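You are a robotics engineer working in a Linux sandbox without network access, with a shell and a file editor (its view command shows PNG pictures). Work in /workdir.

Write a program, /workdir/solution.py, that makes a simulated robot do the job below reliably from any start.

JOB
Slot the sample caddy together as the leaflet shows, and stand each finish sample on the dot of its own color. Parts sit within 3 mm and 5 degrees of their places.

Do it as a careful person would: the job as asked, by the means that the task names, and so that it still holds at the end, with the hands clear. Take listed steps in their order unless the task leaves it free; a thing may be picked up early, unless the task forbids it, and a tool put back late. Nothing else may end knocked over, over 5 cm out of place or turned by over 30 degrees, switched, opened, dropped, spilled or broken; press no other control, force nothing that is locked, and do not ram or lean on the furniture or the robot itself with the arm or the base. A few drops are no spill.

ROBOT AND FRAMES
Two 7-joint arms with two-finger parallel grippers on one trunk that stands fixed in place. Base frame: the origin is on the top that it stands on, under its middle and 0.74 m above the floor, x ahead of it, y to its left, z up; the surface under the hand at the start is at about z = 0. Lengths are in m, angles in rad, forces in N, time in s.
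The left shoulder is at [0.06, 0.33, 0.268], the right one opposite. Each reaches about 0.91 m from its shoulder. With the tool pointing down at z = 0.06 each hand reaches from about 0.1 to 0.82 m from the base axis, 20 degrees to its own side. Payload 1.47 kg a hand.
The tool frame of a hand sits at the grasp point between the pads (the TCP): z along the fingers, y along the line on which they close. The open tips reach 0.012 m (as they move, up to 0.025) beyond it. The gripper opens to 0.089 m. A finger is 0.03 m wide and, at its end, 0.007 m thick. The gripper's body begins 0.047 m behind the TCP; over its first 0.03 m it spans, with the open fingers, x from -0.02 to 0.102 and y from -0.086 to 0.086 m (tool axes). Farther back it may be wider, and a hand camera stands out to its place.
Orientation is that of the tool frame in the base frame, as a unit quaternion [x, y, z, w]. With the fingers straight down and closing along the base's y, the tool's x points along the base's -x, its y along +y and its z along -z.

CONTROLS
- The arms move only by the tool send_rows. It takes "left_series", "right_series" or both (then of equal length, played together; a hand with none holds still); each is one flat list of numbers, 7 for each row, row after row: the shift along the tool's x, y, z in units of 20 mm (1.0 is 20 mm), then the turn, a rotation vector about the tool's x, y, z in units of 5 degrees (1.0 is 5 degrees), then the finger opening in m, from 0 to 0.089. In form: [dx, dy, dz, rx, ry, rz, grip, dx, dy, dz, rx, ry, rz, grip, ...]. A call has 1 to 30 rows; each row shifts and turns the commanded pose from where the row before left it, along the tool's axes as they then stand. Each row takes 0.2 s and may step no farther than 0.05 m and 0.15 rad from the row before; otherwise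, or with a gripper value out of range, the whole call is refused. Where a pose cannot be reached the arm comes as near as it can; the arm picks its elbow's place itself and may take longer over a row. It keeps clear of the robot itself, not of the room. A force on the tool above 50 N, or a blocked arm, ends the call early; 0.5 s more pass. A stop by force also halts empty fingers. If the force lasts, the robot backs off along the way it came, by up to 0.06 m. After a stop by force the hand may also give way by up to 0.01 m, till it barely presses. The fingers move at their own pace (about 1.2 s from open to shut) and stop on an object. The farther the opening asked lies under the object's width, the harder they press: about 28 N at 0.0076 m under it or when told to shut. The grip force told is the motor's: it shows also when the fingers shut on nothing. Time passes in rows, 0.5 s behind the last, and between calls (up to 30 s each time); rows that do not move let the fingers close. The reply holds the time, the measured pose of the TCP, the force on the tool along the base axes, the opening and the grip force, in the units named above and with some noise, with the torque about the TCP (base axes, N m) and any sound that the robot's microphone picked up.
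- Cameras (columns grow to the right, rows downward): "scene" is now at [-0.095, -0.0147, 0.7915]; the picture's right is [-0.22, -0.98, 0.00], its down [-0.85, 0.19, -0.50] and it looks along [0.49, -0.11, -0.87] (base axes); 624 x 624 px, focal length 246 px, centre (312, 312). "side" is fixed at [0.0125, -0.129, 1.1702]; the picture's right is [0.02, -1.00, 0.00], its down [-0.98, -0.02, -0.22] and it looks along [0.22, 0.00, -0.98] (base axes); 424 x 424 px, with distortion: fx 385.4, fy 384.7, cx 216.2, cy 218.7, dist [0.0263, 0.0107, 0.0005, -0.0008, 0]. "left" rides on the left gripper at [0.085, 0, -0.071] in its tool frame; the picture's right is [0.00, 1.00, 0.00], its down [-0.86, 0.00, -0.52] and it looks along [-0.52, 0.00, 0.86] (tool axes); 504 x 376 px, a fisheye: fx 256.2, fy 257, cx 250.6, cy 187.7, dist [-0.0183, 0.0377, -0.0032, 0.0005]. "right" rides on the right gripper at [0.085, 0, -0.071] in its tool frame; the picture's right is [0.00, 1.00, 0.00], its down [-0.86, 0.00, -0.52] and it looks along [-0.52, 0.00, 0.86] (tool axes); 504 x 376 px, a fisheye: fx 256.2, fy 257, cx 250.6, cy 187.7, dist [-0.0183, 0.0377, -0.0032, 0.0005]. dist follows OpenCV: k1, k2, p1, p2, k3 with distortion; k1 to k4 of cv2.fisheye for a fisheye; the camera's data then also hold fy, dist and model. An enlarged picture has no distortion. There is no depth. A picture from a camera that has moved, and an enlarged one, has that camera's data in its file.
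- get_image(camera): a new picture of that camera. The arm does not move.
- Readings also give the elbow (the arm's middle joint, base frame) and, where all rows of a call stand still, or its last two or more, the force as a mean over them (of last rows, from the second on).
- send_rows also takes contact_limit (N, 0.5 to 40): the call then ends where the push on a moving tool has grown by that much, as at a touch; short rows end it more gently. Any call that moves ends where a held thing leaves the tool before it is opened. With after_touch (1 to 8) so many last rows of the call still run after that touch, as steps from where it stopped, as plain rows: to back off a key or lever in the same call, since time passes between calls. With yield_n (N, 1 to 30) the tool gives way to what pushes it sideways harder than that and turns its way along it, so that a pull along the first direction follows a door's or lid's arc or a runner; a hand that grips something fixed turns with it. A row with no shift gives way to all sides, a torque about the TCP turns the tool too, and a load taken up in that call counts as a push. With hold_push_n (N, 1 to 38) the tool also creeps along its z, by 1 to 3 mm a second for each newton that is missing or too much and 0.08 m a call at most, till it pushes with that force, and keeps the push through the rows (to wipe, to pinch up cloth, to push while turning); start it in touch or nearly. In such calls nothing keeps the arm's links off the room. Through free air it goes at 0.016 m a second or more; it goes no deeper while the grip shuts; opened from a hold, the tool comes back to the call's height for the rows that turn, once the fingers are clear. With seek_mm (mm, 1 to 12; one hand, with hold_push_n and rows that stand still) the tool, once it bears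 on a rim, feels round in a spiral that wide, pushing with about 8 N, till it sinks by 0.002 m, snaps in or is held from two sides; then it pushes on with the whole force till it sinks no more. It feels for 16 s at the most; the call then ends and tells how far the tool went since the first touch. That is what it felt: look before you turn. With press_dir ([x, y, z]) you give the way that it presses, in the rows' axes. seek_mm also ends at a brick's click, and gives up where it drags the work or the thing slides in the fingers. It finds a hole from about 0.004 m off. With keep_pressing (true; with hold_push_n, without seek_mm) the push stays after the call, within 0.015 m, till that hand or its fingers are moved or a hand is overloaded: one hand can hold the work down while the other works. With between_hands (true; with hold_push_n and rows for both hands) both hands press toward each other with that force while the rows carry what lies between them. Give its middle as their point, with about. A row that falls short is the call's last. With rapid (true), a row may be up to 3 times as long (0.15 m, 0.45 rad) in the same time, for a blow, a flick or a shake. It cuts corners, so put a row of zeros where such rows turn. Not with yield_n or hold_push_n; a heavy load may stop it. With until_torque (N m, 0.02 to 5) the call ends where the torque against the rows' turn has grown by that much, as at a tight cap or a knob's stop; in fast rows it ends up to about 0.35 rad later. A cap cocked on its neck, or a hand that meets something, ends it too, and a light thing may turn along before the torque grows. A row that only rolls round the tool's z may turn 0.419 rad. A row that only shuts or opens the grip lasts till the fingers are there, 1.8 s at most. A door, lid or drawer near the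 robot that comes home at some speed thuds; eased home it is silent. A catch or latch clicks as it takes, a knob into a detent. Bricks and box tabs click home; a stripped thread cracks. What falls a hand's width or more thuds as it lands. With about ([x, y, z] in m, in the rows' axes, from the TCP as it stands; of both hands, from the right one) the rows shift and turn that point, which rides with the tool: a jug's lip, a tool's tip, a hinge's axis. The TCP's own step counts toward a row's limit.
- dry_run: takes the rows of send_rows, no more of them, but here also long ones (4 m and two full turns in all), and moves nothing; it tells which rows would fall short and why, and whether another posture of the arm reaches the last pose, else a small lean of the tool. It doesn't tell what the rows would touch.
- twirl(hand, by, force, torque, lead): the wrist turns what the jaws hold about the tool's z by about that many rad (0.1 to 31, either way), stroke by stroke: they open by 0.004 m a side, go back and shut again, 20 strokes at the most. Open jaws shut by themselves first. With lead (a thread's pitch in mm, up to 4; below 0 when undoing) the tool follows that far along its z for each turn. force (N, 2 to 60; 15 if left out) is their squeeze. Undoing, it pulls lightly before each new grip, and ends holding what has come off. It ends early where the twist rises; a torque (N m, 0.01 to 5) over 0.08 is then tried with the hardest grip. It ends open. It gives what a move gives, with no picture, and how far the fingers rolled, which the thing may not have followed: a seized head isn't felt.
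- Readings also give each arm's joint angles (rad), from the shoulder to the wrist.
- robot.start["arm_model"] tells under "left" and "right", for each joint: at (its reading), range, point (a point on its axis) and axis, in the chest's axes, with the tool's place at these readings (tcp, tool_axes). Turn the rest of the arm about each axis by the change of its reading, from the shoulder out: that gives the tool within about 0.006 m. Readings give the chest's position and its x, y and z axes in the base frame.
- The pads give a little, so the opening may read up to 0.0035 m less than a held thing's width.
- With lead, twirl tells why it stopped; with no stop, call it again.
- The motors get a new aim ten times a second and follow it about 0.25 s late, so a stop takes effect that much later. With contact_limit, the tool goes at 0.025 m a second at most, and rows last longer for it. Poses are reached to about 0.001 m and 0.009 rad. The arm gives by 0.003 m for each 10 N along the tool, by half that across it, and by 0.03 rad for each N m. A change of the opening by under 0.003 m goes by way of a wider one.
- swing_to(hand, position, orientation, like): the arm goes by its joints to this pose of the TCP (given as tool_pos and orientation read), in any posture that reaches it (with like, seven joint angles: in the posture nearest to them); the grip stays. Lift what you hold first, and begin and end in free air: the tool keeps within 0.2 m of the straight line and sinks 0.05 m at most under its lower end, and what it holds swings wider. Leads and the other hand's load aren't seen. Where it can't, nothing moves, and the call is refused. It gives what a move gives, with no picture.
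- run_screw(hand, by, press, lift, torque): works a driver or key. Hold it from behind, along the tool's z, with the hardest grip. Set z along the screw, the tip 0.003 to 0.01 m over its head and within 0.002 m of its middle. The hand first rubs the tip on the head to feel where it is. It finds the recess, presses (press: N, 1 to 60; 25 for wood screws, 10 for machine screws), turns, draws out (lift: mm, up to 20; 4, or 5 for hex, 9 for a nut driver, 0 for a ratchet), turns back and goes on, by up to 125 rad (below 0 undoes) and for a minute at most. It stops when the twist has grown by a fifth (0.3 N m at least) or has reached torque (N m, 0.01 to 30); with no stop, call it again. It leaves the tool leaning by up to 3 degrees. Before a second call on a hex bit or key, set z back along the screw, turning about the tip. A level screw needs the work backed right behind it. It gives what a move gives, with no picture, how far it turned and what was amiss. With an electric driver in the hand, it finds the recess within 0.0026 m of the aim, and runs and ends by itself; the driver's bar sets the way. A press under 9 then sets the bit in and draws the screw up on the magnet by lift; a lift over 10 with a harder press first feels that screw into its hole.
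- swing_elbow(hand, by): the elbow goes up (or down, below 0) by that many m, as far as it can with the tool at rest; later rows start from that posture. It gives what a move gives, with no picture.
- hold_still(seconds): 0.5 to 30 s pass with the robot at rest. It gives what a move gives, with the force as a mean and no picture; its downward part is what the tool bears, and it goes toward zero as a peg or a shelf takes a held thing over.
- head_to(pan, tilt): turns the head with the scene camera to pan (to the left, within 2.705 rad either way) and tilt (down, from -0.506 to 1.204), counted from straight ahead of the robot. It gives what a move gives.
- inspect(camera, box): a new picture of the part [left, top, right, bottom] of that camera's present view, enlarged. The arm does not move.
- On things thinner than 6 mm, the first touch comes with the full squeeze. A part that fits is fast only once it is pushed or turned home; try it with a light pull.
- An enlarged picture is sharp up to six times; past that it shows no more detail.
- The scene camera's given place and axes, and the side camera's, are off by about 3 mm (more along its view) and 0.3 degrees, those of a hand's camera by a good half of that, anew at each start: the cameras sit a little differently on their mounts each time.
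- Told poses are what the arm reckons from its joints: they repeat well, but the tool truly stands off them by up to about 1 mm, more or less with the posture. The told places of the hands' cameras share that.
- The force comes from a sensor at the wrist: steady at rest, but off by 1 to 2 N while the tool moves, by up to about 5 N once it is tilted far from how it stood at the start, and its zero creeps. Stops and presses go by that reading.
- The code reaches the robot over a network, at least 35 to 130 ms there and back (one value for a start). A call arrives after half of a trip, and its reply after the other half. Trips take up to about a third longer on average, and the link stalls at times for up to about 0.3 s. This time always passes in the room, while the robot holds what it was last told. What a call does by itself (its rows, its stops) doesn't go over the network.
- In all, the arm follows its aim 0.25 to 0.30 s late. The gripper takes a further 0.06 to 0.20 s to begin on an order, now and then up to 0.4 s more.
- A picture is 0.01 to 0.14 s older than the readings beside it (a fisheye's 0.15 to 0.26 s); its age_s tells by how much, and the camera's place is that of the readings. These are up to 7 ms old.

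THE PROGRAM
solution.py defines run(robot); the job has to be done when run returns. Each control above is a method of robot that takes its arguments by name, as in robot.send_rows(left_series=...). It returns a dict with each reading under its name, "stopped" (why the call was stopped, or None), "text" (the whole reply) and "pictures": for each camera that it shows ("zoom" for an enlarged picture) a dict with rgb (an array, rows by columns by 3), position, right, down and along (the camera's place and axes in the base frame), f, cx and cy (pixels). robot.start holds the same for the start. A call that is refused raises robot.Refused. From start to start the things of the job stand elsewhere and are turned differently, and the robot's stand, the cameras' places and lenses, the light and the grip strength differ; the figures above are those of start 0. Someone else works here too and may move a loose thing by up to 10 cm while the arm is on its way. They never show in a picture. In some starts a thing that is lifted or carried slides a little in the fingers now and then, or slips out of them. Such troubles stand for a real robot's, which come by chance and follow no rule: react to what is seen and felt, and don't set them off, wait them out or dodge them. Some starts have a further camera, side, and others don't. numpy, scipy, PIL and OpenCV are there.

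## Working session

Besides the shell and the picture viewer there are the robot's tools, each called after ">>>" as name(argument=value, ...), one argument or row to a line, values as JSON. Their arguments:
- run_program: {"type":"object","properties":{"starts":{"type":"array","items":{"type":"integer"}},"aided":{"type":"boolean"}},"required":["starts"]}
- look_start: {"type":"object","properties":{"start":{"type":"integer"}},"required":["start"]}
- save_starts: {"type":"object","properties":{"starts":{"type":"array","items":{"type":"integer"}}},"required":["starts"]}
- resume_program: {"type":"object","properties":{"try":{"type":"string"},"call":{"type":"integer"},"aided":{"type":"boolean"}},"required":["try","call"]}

Start 0 reads:
clock: 0.0
left_tool_pos: [0.3905, 0.0289, 0.325]
left_orientation: [0.0, 1.0, 0.0, 0.0]
left_ft_force: [0.0, 0.0, 0.0]
left_moment: [0.0, 0.0, 0.0]
left_finger_gap: 0.0888
left_finger_force: 0.1
left_joint angles: [0.648, -0.11, 0.086, 1.883, 0.009, 1.368, -2.41]
left_elbow: [0.0729, 0.3138, 0.5649]
right_tool_pos: [0.3947, -0.2413, 0.3342]
right_orientation: [-0.001, 1.0, 0.0, 0.0]
right_ft_force: [0.0, 0.0, 0.0]
right_moment: [0.0, 0.0, 0.0]
right_finger_gap: 0.0888
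right_finger_force: 0.0
right_joint angles: [1.326, -0.696, -0.747, 2.142, -0.45, 1.552, -2.424]
right_elbow: [0.056, -0.492, 0.518]
chest position: [0.0, -0.0, 0.2678]
chest axes: [[1.0, 0.0004, 0.0], [-0.0004, 1.0, 0.0], [0.0, 0.0, 1.0]]
head pan, tilt: [-0.222, 1.049]
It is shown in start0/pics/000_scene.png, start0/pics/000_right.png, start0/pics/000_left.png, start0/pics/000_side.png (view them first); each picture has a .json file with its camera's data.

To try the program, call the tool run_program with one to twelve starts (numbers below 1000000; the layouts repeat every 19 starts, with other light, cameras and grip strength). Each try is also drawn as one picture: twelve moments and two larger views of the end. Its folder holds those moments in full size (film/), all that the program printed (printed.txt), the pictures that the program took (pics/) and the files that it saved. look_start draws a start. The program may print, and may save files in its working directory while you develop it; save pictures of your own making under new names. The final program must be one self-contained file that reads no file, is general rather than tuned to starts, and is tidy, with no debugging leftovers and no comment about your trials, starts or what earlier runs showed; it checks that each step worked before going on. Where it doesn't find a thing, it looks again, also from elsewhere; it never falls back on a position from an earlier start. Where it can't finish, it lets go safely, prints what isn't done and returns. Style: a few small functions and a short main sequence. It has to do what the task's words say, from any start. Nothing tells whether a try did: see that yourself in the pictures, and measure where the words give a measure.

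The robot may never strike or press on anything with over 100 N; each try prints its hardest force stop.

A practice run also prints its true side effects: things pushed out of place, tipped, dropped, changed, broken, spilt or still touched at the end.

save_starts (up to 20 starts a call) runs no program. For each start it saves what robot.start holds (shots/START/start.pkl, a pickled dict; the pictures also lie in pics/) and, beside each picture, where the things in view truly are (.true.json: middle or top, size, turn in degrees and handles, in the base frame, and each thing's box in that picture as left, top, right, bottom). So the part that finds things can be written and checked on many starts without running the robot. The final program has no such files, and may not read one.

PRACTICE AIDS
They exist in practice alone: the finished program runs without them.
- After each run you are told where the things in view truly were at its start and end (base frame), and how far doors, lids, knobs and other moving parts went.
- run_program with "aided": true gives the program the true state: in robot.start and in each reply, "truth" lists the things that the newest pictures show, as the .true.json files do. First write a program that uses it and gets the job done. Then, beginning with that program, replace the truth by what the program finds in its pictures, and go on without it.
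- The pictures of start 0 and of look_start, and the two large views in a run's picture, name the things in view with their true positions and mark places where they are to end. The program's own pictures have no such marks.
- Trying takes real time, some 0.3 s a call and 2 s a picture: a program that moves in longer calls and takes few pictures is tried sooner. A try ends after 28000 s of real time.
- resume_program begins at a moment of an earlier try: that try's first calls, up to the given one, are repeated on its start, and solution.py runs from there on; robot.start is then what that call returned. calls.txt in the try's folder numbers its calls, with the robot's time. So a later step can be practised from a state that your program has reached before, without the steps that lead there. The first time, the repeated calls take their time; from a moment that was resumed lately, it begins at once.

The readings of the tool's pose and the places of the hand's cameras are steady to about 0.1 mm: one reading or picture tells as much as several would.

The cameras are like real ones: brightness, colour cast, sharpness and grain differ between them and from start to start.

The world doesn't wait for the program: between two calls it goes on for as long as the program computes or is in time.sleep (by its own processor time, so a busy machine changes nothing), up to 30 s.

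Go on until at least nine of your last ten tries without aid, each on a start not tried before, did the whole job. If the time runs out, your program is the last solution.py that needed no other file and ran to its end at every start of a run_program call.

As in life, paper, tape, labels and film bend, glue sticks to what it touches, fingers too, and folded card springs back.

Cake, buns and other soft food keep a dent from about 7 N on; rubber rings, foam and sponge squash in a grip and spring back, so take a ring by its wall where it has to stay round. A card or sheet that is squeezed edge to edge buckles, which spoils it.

```bash
cd /workdir; ls -laR . | head -50; cat start0/pics/*.json; nproc; python3 -V
```

```text
.:
total 16
drwxr-xr-x  4 agent agent 4096 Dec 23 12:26 .
drwxr-xr-x 22 root  root  4096 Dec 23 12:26 ..
drwxr-xr-x  2 agent agent 4096 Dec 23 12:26 pics
drwxr-xr-x  3 agent agent 4096 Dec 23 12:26 start0

./pics:
total 8
drwxr-xr-x 2 agent agent 4096 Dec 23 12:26 .
drwxr-xr-x 4 agent agent 4096 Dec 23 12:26 ..

./start0:
total 12
drwxr-xr-x 3 agent agent 4096 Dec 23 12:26 .
drwxr-xr-x 4 agent agent 4096 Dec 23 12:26 ..
drwxr-xr-x 2 agent agent 4096 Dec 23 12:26 pics

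./start0/pics:
total 1416
drwxr-xr-x 2 agent agent   4096 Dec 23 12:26 .
drwxr-xr-x 3 agent agent   4096 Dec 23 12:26 ..
-rw-r--r-- 1 agent agent    274 Jan  1  1970 000_left.json
-rw-r--r-- 1 agent agent 313621 Jan  1  1970 000_left.png
-rw-r--r-- 1 agent agent    274 Jan  1  1970 000_right.json
-rw-r--r-- 1 agent agent 287073 Jan  1  1970 000_right.png
-rw-r--r-- 1 agent agent    200 Jan  1  1970 000_scene.json
-rw-r--r-- 1 agent agent 533250 Jan  1  1970 000_scene.png
-rw-r--r-- 1 agent agent    276 Jan  1  1970 000_side.json
-rw-r--r-- 1 agent agent 282050 Jan  1  1970 000_side.png
{"position": [0.3052, 0.0289, 0.3968], "right": [-0.0001, 1.0, -0.0004], "down": [0.8558, 0.0003, 0.5174], "along": [0.5174, -0.0003, -0.8558], "f": 256.2, "cx": 250.6, "cy": 187.7, "fy": 257.0, "dist": [-0.0183, 0.0377, -0.0032, 0.0005], "model": "fisheye", "age_s": 0.213}{"position": [0.3095, -0.2406, 0.4031], "right": [-0.0007, 1.0, -0.0003], "down": [0.8553, 0.0008, 0.5181], "along": [0.5181, 0.0002, -0.8553], "f": 256.2, "cx": 250.6, "cy": 187.7, "fy": 257.0, "dist": [-0.0183, 0.0377, -0.0032, 0.0005], "model": "fisheye", "age_s": 0.195}{"position": [-0.095, -0.0147, 0.7915], "right": [-0.2196, -0.9756, 0.0], "down": [-0.8454, 0.1903, -0.4991], "along": [0.4869, -0.1096, -0.8665], "f": 246.1, "cx": 312.0, "cy": 312.0, "age_s": 0.074}{"position": [0.0125, -0.129, 1.1702], "right": [0.0182, -0.9998, 0.0], "down": [-0.9764, -0.0178, -0.2151], "along": [0.2151, 0.0039, -0.9766], "f": 385.4, "cx": 216.2, "cy": 218.7, "fy": 384.7, "dist": [0.0263, 0.0107, 0.0005, -0.0008, 0], "model": "radial", "age_s": 0.079}2
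Python 3.13.15
```

View /workdir/start0/pics/000_scene.png

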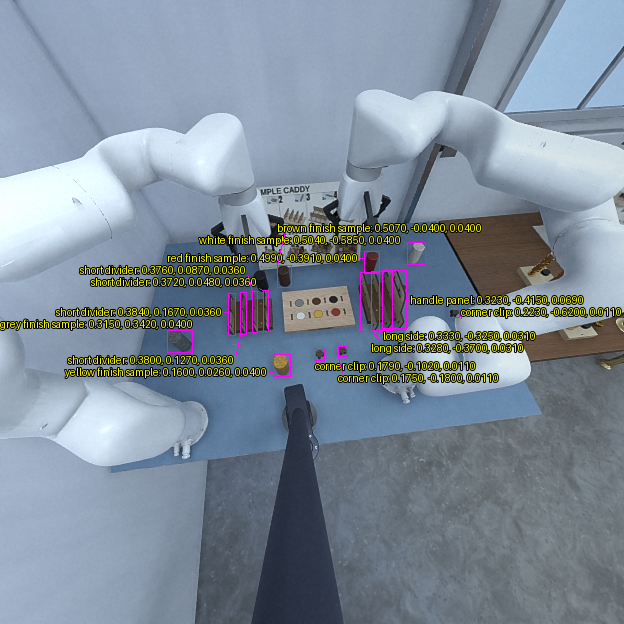

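View /workdir/start0/pics/000_right.png

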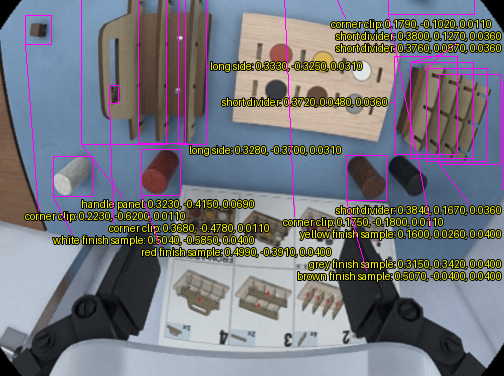

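View /workdir/start0/pics/000_left.png

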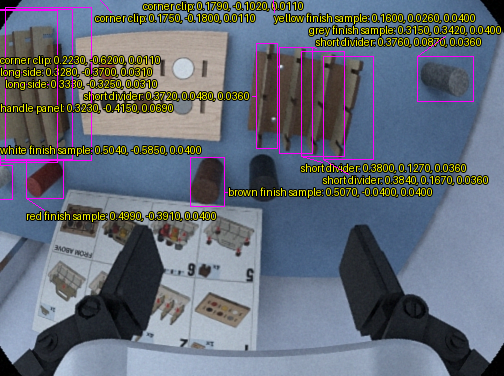

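View /workdir/start0/pics/000_side.png

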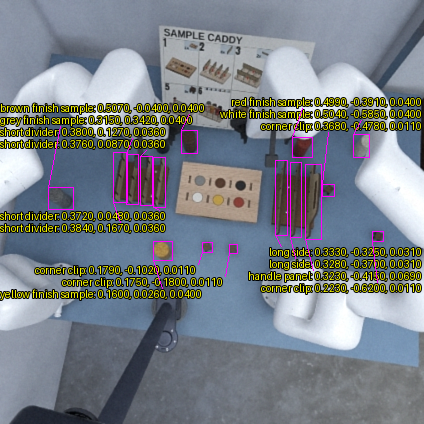

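>>> save_starts(
  starts=[0,1,2,3,4,5,6,7,8,9,10,11,12,13,14,15,16,17,18],
)

```text
shots/0: start.pkl, pics/000_scene.true.json, pics/000_right.true.json, pics/000_left.true.json, pics/000_side.true.json
shots/1: start.pkl, pics/000_scene.true.json, pics/000_right.true.json, pics/000_left.true.json, pics/000_side.true.json
shots/2: start.pkl, pics/000_scene.true.json, pics/000_right.true.json, pics/000_left.true.json, pics/000_side.true.json
shots/3: start.pkl, pics/000_scene.true.json, pics/000_right.true.json, pics/000_left.true.json, pics/000_side.true.json
shots/4: start.pkl, pics/000_scene.true.json, pics/000_right.true.json, pics/000_left.true.json, pics/000_side.true.json
shots/5: start.pkl, pics/000_scene.true.json, pics/000_right.true.json, pics/000_left.true.json, pics/000_side.true.json
shots/6: start.pkl, pics/000_scene.true.json, pics/000_right.true.json, pics/000_left.true.json, pics/000_side.true.json
shots/7: start.pkl, pics/000_scene.true.json, pics/000_right.true.json, pics/000_left.true.json, pics/000_side.true.json
shots/8: start.pkl, pics/000_scene.true.json, pics/000_right.true.json, pics/000_left.true.json, pics/000_side.true.json
shots/9: start.pkl, pics/000_scene.true.json, pics/000_right.true.json, pics/000_left.true.json, pics/000_side.true.json
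shots/10: start.pkl, pics/000_scene.true.json, pics/000_right.true.json, pics/000_left.true.json, pics/000_side.true.json
shots/11: start.pkl, pics/000_scene.true.json, pics/000_right.true.json, pics/000_left.true.json, pics/000_side.true.json
shots/12: start.pkl, pics/000_scene.true.json, pics/000_right.true.json, pics/000_left.true.json, pics/000_side.true.json
shots/13: start.pkl, pics/000_scene.true.json, pics/000_right.true.json, pics/000_left.true.json, pics/000_side.true.json
shots/14: start.pkl, pics/000_scene.true.json, pics/000_right.true.json, pics/000_left.true.json, pics/000_side.true.json
shots/15: start.pkl, pics/000_scene.true.json, pics/000_right.true.json, pics/000_left.true.json, pics/000_side.true.json
shots/16: start.pkl, pics/000_scene.true.json, pics/000_right.true.json, pics/000_left.true.json, pics/000_side.true.json
shots/17: start.pkl, pics/000_scene.true.json, pics/000_right.true.json, pics/000_left.true.json, pics/000_side.true.json
shots/18: start.pkl, pics/000_scene.true.json, pics/000_right.true.json, pics/000_left.true.json, pics/000_side.true.json
```

```bash
cd /workdir; ls shots/0 shots/0/pics; python3 -c "
import pickle,json
s=pickle.load(open('shots/0/start.pkl','rb'))
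for k,v in s.items():
    if k=='pictures':
        for c,p in v.items(): print(c,{a:(b if a!='rgb' else b.shape) for a,b in p.items()})
    else: print(k,v)
"; for c in scene right left side; do cat shots/0/pics/000_$c.true.json; echo; echo; done
```

```text
shots/0:
pics
start.pkl

shots/0/pics:
000_left.json
000_left.png
000_left.true.json
000_right.json
000_right.png
000_right.true.json
000_scene.json
000_scene.png
000_scene.true.json
000_side.json
000_side.png
000_side.true.json
stopped None
text clock: 0.0
left_tool_pos: [0.3905, 0.0289, 0.325]
left_orientation: [0.0, 1.0, 0.0, 0.0]
left_ft_force: [0.0, 0.0, 0.0]
left_moment: [0.0, 0.0, 0.0]
left_finger_gap: 0.0888
left_finger_force: 0.1
left_joint angles: [0.648, -0.11, 0.086, 1.883, 0.009, 1.368, -2.41]
left_elbow: [0.0729, 0.3138, 0.5649]
right_tool_pos: [0.3947, -0.2413, 0.3342]
right_orientation: [-0.001, 1.0, 0.0, 0.0]
right_ft_force: [0.0, 0.0, 0.0]
right_moment: [0.0, 0.0, 0.0]
right_finger_gap: 0.0888
right_finger_force: 0.0
right_joint angles: [1.326, -0.696, -0.747, 2.142, -0.45, 1.552, -2.424]
right_elbow: [0.056, -0.492, 0.518]
chest position: [0.0, -0.0, 0.2678]
chest axes: [[1.0, 0.0004, 0.0], [-0.0004, 1.0, 0.0], [0.0, 0.0, 1.0]]
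head pan, tilt: [-0.222, 1.049]
clock 0.0
left_tool_pos [0.3905, 0.0289, 0.325]
left_orientation [0.0, 1.0, 0.0, 0.0]
left_ft_force [0.0, 0.0, 0.0]
left_moment [0.0, 0.0, 0.0]
left_finger_gap 0.0888
left_finger_force 0.1
left_joint angles [0.648, -0.11, 0.086, 1.883, 0.009, 1.368, -2.41]
left_elbow [0.0729, 0.3138, 0.5649]
right_tool_pos [0.3947, -0.2413, 0.3342]
right_orientation [-0.001, 1.0, 0.0, 0.0]
right_ft_force [0.0, 0.0, 0.0]
right_moment [0.0, 0.0, 0.0]
right_finger_gap 0.0888
right_finger_force 0.0
right_joint angles [1.326, -0.696, -0.747, 2.142, -0.45, 1.552, -2.424]
right_elbow [0.056, -0.492, 0.518]
chest position [0.0, -0.0, 0.2678]
chest axes [[1.0, 0.0004, 0.0], [-0.0004, 1.0, 0.0], [0.0, 0.0, 1.0]]
head pan, tilt [-0.222, 1.049]
scene {'position': array([-0.095 , -0.0147,  0.7915]), 'right': array([-0.2196, -0.9756,  0.    ]), 'down': array([-0.8454,  0.1903, -0.4991]), 'along': array([ 0.4869, -0.1096, -0.8665]), 'f': 246.1, 'cx': 312.0, 'cy': 312.0, 'age_s': 0.074, 'rgb': (624, 624, 3)}
right {'position': array([ 0.3095, -0.2406,  0.4031]), 'right': array([-7.e-04,  1.e+00, -3.e-04]), 'down': array([8.553e-01, 8.000e-04, 5.181e-01]), 'along': array([ 5.181e-01,  2.000e-04, -8.553e-01]), 'f': 256.2, 'cx': 250.6, 'cy': 187.7, 'fy': 257.0, 'dist': array([-0.0183,  0.0377, -0.0032,  0.0005]), 'model': 'fisheye', 'age_s': 0.195, 'rgb': (376, 504, 3)}
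left {'position': array([0.3052, 0.0289, 0.3968]), 'right': array([-1.e-04,  1.e+00, -4.e-04]), 'down': array([8.558e-01, 3.000e-04, 5.174e-01]), 'along': array([ 5.174e-01, -3.000e-04, -8.558e-01]), 'f': 256.2, 'cx': 250.6, 'cy': 187.7, 'fy': 257.0, 'dist': array([-0.0183,  0.0377, -0.0032,  0.0005]), 'model': 'fisheye', 'age_s': 0.213, 'rgb': (376, 504, 3)}
side {'position': array([ 0.0125, -0.129 ,  1.1702]), 'right': array([ 0.0182, -0.9998,  0.    ]), 'down': array([-0.9764, -0.0178, -0.2151]), 'along': array([ 0.2151,  0.0039, -0.9766]), 'f': 385.4, 'cx': 216.2, 'cy': 218.7, 'fy': 384.7, 'dist': array([ 0.0263,  0.0107,  0.0005, -0.0008,  0.    ]), 'model': 'radial', 'age_s': 0.079, 'rgb': (424, 424, 3)}
arm_model {'left': {'at': [0.64804, -0.10996, 0.08552, 1.88373, 0.00942, 1.36781, -2.41013], 'range': [[-3.05433, 3.05433], [-2.02458, 2.05949], [-3.05433, 3.05433], [-0.05236, 3.15905], [-3.05433, 3.05433], [-1.65806, 3.10669], [-3.05433, 3.05433]], 'point': [[0.06, 0.33, 0.0], [0.06, 0.33, 0.0], [0.0344, 0.3494, 0.2913], [0.0731, 0.3145, 0.297], [0.334, 0.0795, 0.3038], [0.334, 0.0795, 0.3038], [0.3906, 0.0288, 0.2067]], 'axis': [[0.0, 0.0, -1.0], [0.6036, 0.7973, 0.0], [0.0875, -0.0662, -0.994], [0.6691, 0.7432, 0.0094], [-0.7291, 0.6539, 0.2019], [0.6677, 0.7445, 0.0001], [0.0002, -0.0003, 1.0]], 'slides': [False, False, False, False, False, False, False], 'tcp': [0.3905, 0.0288, 0.0569], 'tool_axes': [[-1.0, -0.0005, 0.0002], [-0.0005, 1.0, 0.0003], [-0.0002, 0.0003, -1.0]]}, 'right': {'at': [1.3261, -0.69639, -0.74613, 2.14204, -0.45082, 1.55142, -2.42444], 'range': [[-3.05433, 3.05433], [-2.02458, 2.05949], [-3.05433, 3.05433], [-0.05236, 3.15905], [-3.05433, 3.05433], [-1.65806, 3.10669], [-3.05433, 3.05433]], 'point': [[0.06, -0.33, 0.0], [0.06, -0.33, 0.0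], [0.0145, -0.5124, 0.2248], [0.0562, -0.4923, 0.2495], [0.3372, -0.2915, 0.313], [0.3372, -0.2915, 0.313], [0.3945, -0.2415, 0.216]], 'axis': [[0.0, 0.0, 1.0], [-0.9702, 0.2423, 0.0], [-0.1554, -0.6224, 0.7671], [-0.5863, 0.6831, 0.4355], [0.7529, 0.6579, -0.0184], [-0.658, 0.753, -0.0001], [0.0008, 0.0005, -1.0]], 'slides': [False, False, False, False, False, False, False], 'tcp': [0.3947, -0.2414, 0.0662], 'tool_axes': [[-1.0, -0.0009, -0.0008], [-0.0009, 1.0, 0.0005], [0.0008, 0.0005, -1.0]]}}
{"time_s": 0.0, "things": [{"name": "short divider", "centre": [0.372, 0.048, 0.036], "size": [0.144, 0.006, 0.06], "yaw": -6.0, "tilt": 0, "foot_top_z": [0.006, 0.066], "box": [263, 290, 268, 331]}, {"name": "short divider", "centre": [0.376, 0.087, 0.036], "size": [0.144, 0.006, 0.06], "yaw": -6.0, "tilt": 0, "foot_top_z": [0.006, 0.066], "box": [252, 291, 257, 332]}, {"name": "short divider", "centre": [0.38, 0.127, 0.036], "size": [0.144, 0.006, 0.06], "yaw": -6.0, "tilt": 0, "foot_top_z": [0.006, 0.066], "box": [240, 292, 246, 334]}, {"name": "short divider", "centre": [0.384, 0.167, 0.036], "size": [0.144, 0.006, 0.06], "yaw": -6.0, "tilt": 0, "foot_top_z": [0.006, 0.066], "box": [228, 293, 235, 335]}, {"name": "long side", "centre": [0.333, -0.325, 0.031], "size": [0.226, 0.006, 0.05], "yaw": -6.0, "tilt": 0, "foot_top_z": [0.006, 0.056], "box": [360, 272, 379, 331]}, {"name": "long side", "centre": [0.328, -0.37, 0.031], "size": [0.226, 0.006, 0.05], "yaw": -6.0, "tilt": 0, "foot_top_z": [0.006, 0.056], "box": [371, 271, 392, 330]}, {"name": "handle panel", "centre": [0.323, -0.415, 0.069], "size": [0.226, 0.006, 0.125], "yaw": -6.0, "tilt": 0, "foot_top_z": [0.006, 0.131], "box": [382, 270, 406, 328]}, {"name": "corner clip", "centre": [0.179, -0.102, 0.011], "size":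 [0.023, 0.023, 0.022], "yaw": 117.0, "tilt": 0, "foot_top_z": [0.0, 0.022], "box": [315, 349, 324, 360]}, {"name": "corner clip", "centre": [0.223, -0.62, 0.011], "size": [0.023, 0.023, 0.022], "yaw": -20.0, "tilt": 0, "foot_top_z": [0.0, 0.022], "box": [449, 309, 459, 317]}, {"name": "corner clip", "centre": [0.175, -0.18, 0.011], "size": [0.023, 0.023, 0.022], "yaw": 96.0, "tilt": 0, "foot_top_z": [0.0, 0.022], "box": [338, 346, 347, 356]}, {"name": "corner clip", "centre": [0.368, -0.478, 0.011], "size": [0.023, 0.023, 0.022], "yaw": -131.0, "tilt": 0, "foot_top_z": [0.0, 0.022]}, {"name": "white finish sample", "centre": [0.504, -0.585, 0.04], "size": [0.045, 0.045, 0.08], "yaw": -4.0, "tilt": 0, "foot_top_z": [0.0, 0.08], "box": [407, 242, 425, 264]}, {"name": "yellow finish sample", "centre": [0.16, 0.026, 0.04], "size": [0.045, 0.045, 0.08], "yaw": -25.0, "tilt": 0, "foot_top_z": [0.0, 0.08], "box": [273, 354, 290, 376]}, {"name": "red finish sample", "centre": [0.499, -0.391, 0.04], "size": [0.045, 0.045, 0.08], "yaw": 50.0, "tilt": 0, "foot_top_z": [0.0, 0.08], "box": [364, 251, 379, 273]}, {"name": "grey finish sample", "centre": [0.315, 0.342, 0.04], "size": [0.045, 0.045, 0.08], "yaw": 100.0, "tilt": 0, "foot_top_z": [0.0, 0.08], "box": [167, 330, 192, 352]}, {"name": "brown finish sample", "centre": [0.507, -0.04, 0.04], "size": [0.045, 0.045, 0.08], "yaw": -85.0, "tilt": 0, "foot_top_z": [0.0, 0.08], "box": [277, 265, 291, 287]}]}

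{"time_s": 0.0, "things": [{"name": "short divider", "centre": [0.372, 0.048, 0.036], "size": [0.144, 0.006, 0.06], "yaw": -6.0, "tilt": 0, "foot_top_z": [0.006, 0.066], "box": [394, 56, 457, 154]}, {"name": "short divider", "centre": [0.376, 0.087, 0.036], "size": [0.144, 0.006, 0.06], "yaw": -6.0, "tilt": 0, "foot_top_z": [0.006, 0.066], "box": [410, 62, 473, 158]}, {"name": "short divider", "centre": [0.38, 0.127, 0.036], "size": [0.144, 0.006, 0.06], "yaw": -6.0, "tilt": 0, "foot_top_z": [0.006, 0.066], "box": [426, 68, 487, 161]}, {"name": "short divider", "centre": [0.384, 0.167, 0.036], "size": [0.144, 0.006, 0.06], "yaw": -6.0, "tilt": 0, "foot_top_z": [0.006, 0.066], "box": [439, 74, 500, 164]}, {"name": "long side", "centre": [0.333, -0.325, 0.031], "size": [0.226, 0.006, 0.05], "yaw": -6.0, "tilt": 0, "foot_top_z": [0.006, 0.056], "box": [178, -16, 206, 144]}, {"name": "long side", "centre": [0.328, -0.37, 0.031], "size": [0.226, 0.006, 0.05], "yaw": -6.0, "tilt": 0, "foot_top_z": [0.006, 0.056], "box": [138, -17, 185, 143]}, {"name": "handle panel", "centre": [0.323, -0.415, 0.069], "size": [0.226, 0.006, 0.125], "yaw": -6.0, "tilt": 0, "foot_top_z": [0.006, 0.131], "box": [81, -18, 166, 144]}, {"name": "corner clip", "centre": [0.179, -0.102, 0.011], "size": [0.023, 0.023, 0.022], "yaw": 117.0, "tilt": 0, "foot_top_z": [0.0, 0.022], "box": [331, -41, 360, -14]}, {"name": "corner clip", "centre": [0.223, -0.62, 0.011], "size": [0.023, 0.023, 0.022], "yaw": -20.0, "tilt": 0, "foot_top_z": [0.0, 0.022], "box": [25, 15, 51, 44]}, {"name": "corner clip", "centre": [0.175, -0.18, 0.011], "size": [0.023, 0.023, 0.022], "yaw": 96.0, "tilt": 0, "foot_top_z": [0.0, 0.022], "box": [283, -47, 305, -26]}, {"name": "corner clip", "centre": [0.368, -0.478, 0.011], "size":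 [0.023, 0.023, 0.022], "yaw": -131.0, "tilt": 0, "foot_top_z": [0.0, 0.022], "box": [109, 85, 118, 103]}, {"name": "white finish sample", "centre": [0.504, -0.585, 0.04], "size": [0.045, 0.045, 0.08], "yaw": -4.0, "tilt": 0, "foot_top_z": [0.0, 0.08], "box": [53, 156, 92, 196]}, {"name": "yellow finish sample", "centre": [0.16, 0.026, 0.04], "size": [0.045, 0.045, 0.08], "yaw": -25.0, "tilt": 0, "foot_top_z": [0.0, 0.08], "box": [388, -63, 474, 14]}, {"name": "red finish sample", "centre": [0.499, -0.391, 0.04], "size": [0.045, 0.045, 0.08], "yaw": 50.0, "tilt": 0, "foot_top_z": [0.0, 0.08], "box": [141, 149, 180, 195]}, {"name": "grey finish sample", "centre": [0.315, 0.342, 0.04], "size": [0.045, 0.045, 0.08], "yaw": 100.0, "tilt": 0, "foot_top_z": [0.0, 0.08], "box": [503, 81, 546, 120]}, {"name": "brown finish sample", "centre": [0.507, -0.04, 0.04], "size": [0.045, 0.045, 0.08], "yaw": -85.0, "tilt": 0, "foot_top_z": [0.0, 0.08], "box": [346, 155, 386, 200]}]}

{"time_s": 0.0, "things": [{"name": "short divider", "centre": [0.372, 0.048, 0.036], "size": [0.144, 0.006, 0.06], "yaw": -6.0, "tilt": 0, "foot_top_z": [0.006, 0.066], "box": [256, 43, 277, 148]}, {"name": "short divider", "centre": [0.376, 0.087, 0.036], "size": [0.144, 0.006, 0.06], "yaw": -6.0, "tilt": 0, "foot_top_z": [0.006, 0.066], "box": [279, 47, 312, 153]}, {"name": "short divider", "centre": [0.38, 0.127, 0.036], "size": [0.144, 0.006, 0.06], "yaw": -6.0, "tilt": 0, "foot_top_z": [0.006, 0.066], "box": [301, 51, 344, 156]}, {"name": "short divider", "centre": [0.384, 0.167, 0.036], "size": [0.144, 0.006, 0.06], "yaw": -6.0, "tilt": 0, "foot_top_z": [0.006, 0.066], "box": [323, 56, 373, 159]}, {"name": "long side", "centre": [0.333, -0.325, 0.031], "size": [0.226, 0.006, 0.05], "yaw": -6.0, "tilt":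 0, "foot_top_z": [0.006, 0.056], "box": [5, 7, 91, 160]}, {"name": "long side", "centre": [0.328, -0.37, 0.031], "size": [0.226, 0.006, 0.05], "yaw": -6.0, "tilt": 0, "foot_top_z": [0.006, 0.056], "box": [-12, 9, 72, 159]}, {"name": "handle panel", "centre": [0.323, -0.415, 0.069], "size": [0.226, 0.006, 0.125], "yaw": -6.0, "tilt": 0, "foot_top_z": [0.006, 0.131], "box": [-45, 10, 57, 162]}, {"name": "corner clip", "centre": [0.179, -0.102, 0.011], "size": [0.023, 0.023, 0.022], "yaw": 117.0, "tilt": 0, "foot_top_z": [0.0, 0.022], "box": [143, -42, 175, -14]}, {"name": "corner clip", "centre": [0.223, -0.62, 0.011], "size": [0.023, 0.023, 0.022], "yaw": -20.0, "tilt": 0, "foot_top_z": [0.0, 0.022], "box": [-36, 63, -32, 71]}, {"name": "corner clip", "centre": [0.175, -0.18, 0.011], "size": [0.023, 0.023, 0.022], "yaw": 96.0, "tilt": 0, "foot_top_z": [0.0, 0.022], "box": [95, -34, 128, -6]}, {"name": "corner clip", "centre": [0.368, -0.478, 0.011], "size": [0.023, 0.023, 0.022], "yaw": -131.0, "tilt": 0, "foot_top_z": [0.0, 0.022]}, {"name": "white finish sample", "centre": [0.504, -0.585, 0.04], "size": [0.045, 0.045, 0.08], "yaw": -4.0, "tilt": 0, "foot_top_z": [0.0, 0.08], "box": [-22, 165, 12, 199]}, {"name": "yellow finish sample", "centre": [0.16, 0.026, 0.04], "size": [0.045, 0.045, 0.08], "yaw": -25.0, "tilt": 0, "foot_top_z": [0.0, 0.08], "box": [227, -82, 270, -31]}, {"name": "red finish sample", "centre": [0.499, -0.391, 0.04], "size": [0.045, 0.045, 0.08], "yaw": 50.0, "tilt": 0, "foot_top_z": [0.0, 0.08], "box": [26, 159, 63, 198]}, {"name": "grey finish sample", "centre": [0.315, 0.342, 0.04], "size": [0.045, 0.045, 0.08], "yaw": 100.0, "tilt": 0, "foot_top_z": [0.0, 0.08], "box": [417, 56, 473, 101]}, {"name": "brown finish sample", "centre": [0.507, -0.04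, 0.04], "size": [0.045, 0.045, 0.08], "yaw": -85.0, "tilt": 0, "foot_top_z": [0.0, 0.08], "box": [190, 157, 224, 206]}]}

{"time_s": 0.0, "things": [{"name": "short divider", "centre": [0.372, 0.048, 0.036], "size": [0.144, 0.006, 0.06], "yaw": -6.0, "tilt": 0, "foot_top_z": [0.006, 0.066], "box": [153, 157, 165, 207]}, {"name": "short divider", "centre": [0.376, 0.087, 0.036], "size": [0.144, 0.006, 0.06], "yaw": -6.0, "tilt": 0, "foot_top_z": [0.006, 0.066], "box": [140, 156, 152, 205]}, {"name": "short divider", "centre": [0.38, 0.127, 0.036], "size": [0.144, 0.006, 0.06], "yaw": -6.0, "tilt": 0, "foot_top_z": [0.006, 0.066], "box": [126, 154, 138, 204]}, {"name": "short divider", "centre": [0.384, 0.167, 0.036], "size": [0.144, 0.006, 0.06], "yaw": -6.0, "tilt": 0, "foot_top_z": [0.006, 0.066], "box": [113, 152, 127, 202]}, {"name": "long side", "centre": [0.333, -0.325, 0.031], "size": [0.226, 0.006, 0.05], "yaw": -6.0, "tilt": 0, "foot_top_z": [0.006, 0.056], "box": [275, 160, 287, 235]}, {"name": "long side", "centre": [0.328, -0.37, 0.031], "size": [0.226, 0.006, 0.05], "yaw": -6.0, "tilt": 0, "foot_top_z": [0.006, 0.056], "box": [290, 162, 301, 237]}, {"name": "handle panel", "centre": [0.323, -0.415, 0.069], "size": [0.226, 0.006, 0.125], "yaw": -6.0, "tilt": 0, "foot_top_z": [0.006, 0.131], "box": [305, 164, 321, 239]}, {"name": "corner clip", "centre": [0.179, -0.102, 0.011], "size": [0.023, 0.023, 0.022], "yaw": 117.0, "tilt": 0, "foot_top_z": [0.0, 0.022], "box": [202, 242, 212, 252]}, {"name": "corner clip", "centre": [0.223, -0.62, 0.011], "size": [0.023, 0.023, 0.022], "yaw": -20.0, "tilt": 0, "foot_top_z": [0.0, 0.022], "box": [372, 231, 383, 241]}, {"name": "corner clip", "centre": [0.175, -0.18, 0.011], "size": [0.023, 0.023, 0.022], "yaw": 96.0, "tilt":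 0, "foot_top_z": [0.0, 0.022], "box": [229, 244, 237, 253]}, {"name": "corner clip", "centre": [0.368, -0.478, 0.011], "size": [0.023, 0.023, 0.022], "yaw": -131.0, "tilt": 0, "foot_top_z": [0.0, 0.022], "box": [322, 184, 334, 196]}, {"name": "white finish sample", "centre": [0.504, -0.585, 0.04], "size": [0.045, 0.045, 0.08], "yaw": -4.0, "tilt": 0, "foot_top_z": [0.0, 0.08], "box": [353, 134, 369, 157]}, {"name": "yellow finish sample", "centre": [0.16, 0.026, 0.04], "size": [0.045, 0.045, 0.08], "yaw": -25.0, "tilt": 0, "foot_top_z": [0.0, 0.08], "box": [153, 241, 172, 260]}, {"name": "red finish sample", "centre": [0.499, -0.391, 0.04], "size": [0.045, 0.045, 0.08], "yaw": 50.0, "tilt": 0, "foot_top_z": [0.0, 0.08], "box": [292, 137, 312, 157]}, {"name": "grey finish sample", "centre": [0.315, 0.342, 0.04], "size": [0.045, 0.045, 0.08], "yaw": 100.0, "tilt": 0, "foot_top_z": [0.0, 0.08], "box": [48, 187, 73, 209]}, {"name": "brown finish sample", "centre": [0.507, -0.04, 0.04], "size": [0.045, 0.045, 0.08], "yaw": -85.0, "tilt": 0, "foot_top_z": [0.0, 0.08], "box": [181, 130, 197, 153]}]}
```

```bash
cd /workdir; mkdir -p view; cat > sheet.py <<'E'
import pickle,numpy as np,cv2,sys
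from PIL import Image
S=[pickle.load(open(f'shots/{i}/start.pkl','rb')) for i in range(19)]
for i,s in enumerate(S):
    print(i,list(s['pictures']),s['left_tool_pos'],s['left_orientation'],s['right_tool_pos'],s['right_orientation'],s['chest position'],s['head pan, tilt'],s['pictures']['scene']['position'],s['pictures']['scene']['f'],s['pictures']['left']['f'])
def sheet(idx,name):
    ims=[]
    for i in idx:
        im=S[i]['pictures']['scene']['rgb'][150:450,110:560]
        im=cv2.resize(im,None,fx=2,fy=2,interpolation=cv2.INTER_CUBIC)
        cv2.putText(im,str(i),(10,30),0,1,(255,255,0),2)
        ims.append(im)
    while len(ims)%2: ims.append(np.zeros_like(ims[0]))
    Image.fromarray(np.vstack([np.hstack(ims[k:k+2]) for k in range(0,len(ims),2)])).save(name)
sheet(range(0,6),'view/a.png');sheet(range(6,12),'view/b.png');sheet(range(12,19),'view/c.png')
E
python3 sheet.py
```

```text
0 ['scene', 'right', 'left', 'side'] [0.3905, 0.0289, 0.325] [0.0, 1.0, 0.0, 0.0] [0.3947, -0.2413, 0.3342] [-0.001, 1.0, 0.0, 0.0] [0.0, -0.0, 0.2678] [-0.222, 1.049] [-0.095  -0.0147  0.7915] 246.1 256.2
1 ['scene', 'right', 'left', 'side'] [0.4629, -0.0001, 0.2502] [0.0, 1.0, 0.0, 0.0] [0.4351, -0.4702, 0.2913] [0.0, 1.0, 0.0, 0.0] [0.0001, -0.0, 0.2679] [-0.33, 1.066] [-0.0982 -0.0212  0.7903] 323.9 256.2
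2 ['scene', 'right', 'left', 'side'] [0.3626, 0.5282, 0.3492] [0.0, 1.0, 0.0, 0.0] [0.4627, 0.0006, 0.2723] [0.0, 1.0, 0.0, 0.0] [-0.0, 0.0001, 0.268] [0.365, 1.056] [-0.0982  0.0236  0.791 ] 264.9 256.2
3 ['scene', 'right', 'left', 'side'] [0.376, 0.5192, 0.313] [0.0, 1.0, 0.0, 0.0] [0.3896, 0.0427, 0.33] [0.0, 1.0, 0.001, 0.0] [0.0001, 0.0, 0.268] [0.265, 1.107] [-0.0995  0.0164  0.7878] 295.9 256.2
4 ['scene', 'right', 'left', 'side'] [0.4725, 0.4102, 0.2871] [0.0, 1.0, 0.0, 0.0] [0.5227, 0.008, 0.2751] [0.001, 1.0, 0.0, 0.0] [-0.0, -0.0001, 0.2682] [0.29, 1.11] [-0.1003  0.0178  0.7874] 272.8 256.2
5 ['scene', 'right', 'left', 'side'] [0.3461, 0.1827, 0.3346] [-0.001, 1.0, 0.0, 0.0] [0.4591, -0.1687, 0.2732] [0.0, 1.0, -0.002, -0.001] [-0.0002, 0.0002, 0.2679] [-0.045, 1.091] [-0.0964 -0.0029  0.7887] 297.1 256.2
6 ['scene', 'right', 'left', 'side'] [0.3622, 0.4923, 0.3492] [-0.001, 1.0, 0.0, 0.0] [0.3883, 0.0486, 0.3069] [0.0, 1.0, 0.0, 0.0] [-0.0002, -0.0, 0.268] [0.234, 1.052] [-0.0955  0.0153  0.7912] 236.1 256.2
7 ['scene', 'right', 'left', 'side'] [0.4292, 0.4762, 0.3068] [0.001, 1.0, 0.0, 0.0] [0.4627, -0.002, 0.3268] [0.0, 1.0, 0.0, 0.0] [0.0, 0.0001, 0.268] [0.236, 1.19] [-0.1049  0.0132  0.7827] 283.7 256.2
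8 ['scene', 'right', 'left', 'side'] [0.3615, 0.5296, 0.3494] [-0.001, 1.0, 0.0, 0.0] [0.4618, 0.0262, 0.344] [0.0, 1.0, 0.0, 0.0] [0.0002, 0.0, 0.2681] [0.394, 1.096] [-0.1015  0.0243  0.7884] 305.4 256.2
9 ['scene', 'right', 'left', 'side'] [0.4117, 0.436, 0.3037] [0.002, 1.0, 0.0, -0.001] [0.4626, 0.0166, 0.2777] [-0.001, 1.0, 0.001, 0.002] [0.0, 0.0, 0.268] [0.374, 1.054] [-0.0984  0.0241  0.7911] 290.9 256.2
10 ['scene', 'right', 'left', 'side'] [0.3709, 0.1261, 0.3191] [0.0, 1.0, 0.0, 0.0] [0.4328, -0.1642, 0.2867] [0.0, 1.0, 0.0, 0.0] [0.0002, -0.0, 0.2679] [0.089, 1.072] [-0.0953  0.0058  0.7899] 306.3 256.2
11 ['scene', 'right', 'left', 'side'] [0.2316, 0.6919, 0.2811] [0.0, 1.0, -0.001, 0.0] [0.4618, 0.0314, 0.2832] [0.0, 1.0, 0.0, 0.0] [0.0001, -0.0, 0.268] [0.307, 1.051] [-0.0967  0.0201  0.7914] 313.3 256.2
12 ['scene', 'right', 'left', 'side'] [0.4514, 0.3685, 0.306] [0.0, 1.0, 0.0, 0.0] [0.549, -0.3299, 0.3058] [0.0, 1.0, -0.001, 0.0] [-0.0, 0.0001, 0.268] [0.047, 1.189] [-0.1034  0.0027  0.7828] 246.9 256.2
13 ['scene', 'right', 'left', 'side'] [0.4208, 0.193, 0.2824] [-0.001, 1.0, 0.0, 0.0] [0.3998, -0.2311, 0.264] [-0.001, 1.0, 0.0, -0.001] [-0.0, -0.0, 0.2681] [-0.161, 1.052] [-0.0945 -0.0106  0.7913] 241.7 256.2
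14 ['scene', 'right', 'left', 'side'] [0.3772, 0.1056, 0.323] [0.0, 1.0, 0.0, 0.0] [0.386, -0.2549, 0.2868] [0.0, 1.0, 0.0, 0.001] [0.0, -0.0001, 0.2681] [-0.379, 1.201] [-0.1081 -0.0207  0.7822] 252.5 256.2
15 ['scene', 'right', 'left', 'side'] [0.4286, 0.2494, 0.3099] [0.0, 1.0, 0.0, 0.0] [0.389, -0.0422, 0.3273] [-0.001, 1.0, 0.0, 0.0] [0.0, 0.0, 0.2678] [0.007, 1.134] [-9.93e-02  4.00e-04  7.86e-01] 294.6 256.2
16 ['scene', 'right', 'left', 'side'] [0.3277, 0.5059, 0.3072] [0.0, 1.0, 0.0, 0.0] [0.4628, 0.0022, 0.2998] [0.0, 1.0, 0.0, 0.0] [-0.0, -0.0, 0.2679] [0.229, 1.101] [-0.0987  0.0142  0.788 ] 284.5 256.2
17 ['scene', 'right', 'left', 'side'] [0.3375, 0.1992, 0.3495] [-0.001, 1.0, 0.001, 0.001] [0.3904, -0.0343, 0.3012] [0.0, 1.0, 0.001, 0.001] [0.0, 0.0, 0.2679] [0.073, 1.089] [-0.0963  0.0046  0.7888] 296.3 256.2
18 ['scene', 'right', 'left', 'side'] [0.4379, 0.4674, 0.2859] [-0.001, 1.0, 0.0, -0.001] [0.4623, -0.0005, 0.2577] [0.0, 1.0, -0.001, 0.001] [-0.0001, 0.0, 0.2681] [0.213, 1.08] [-0.0971  0.0136  0.7893] 282.4 256.2
```

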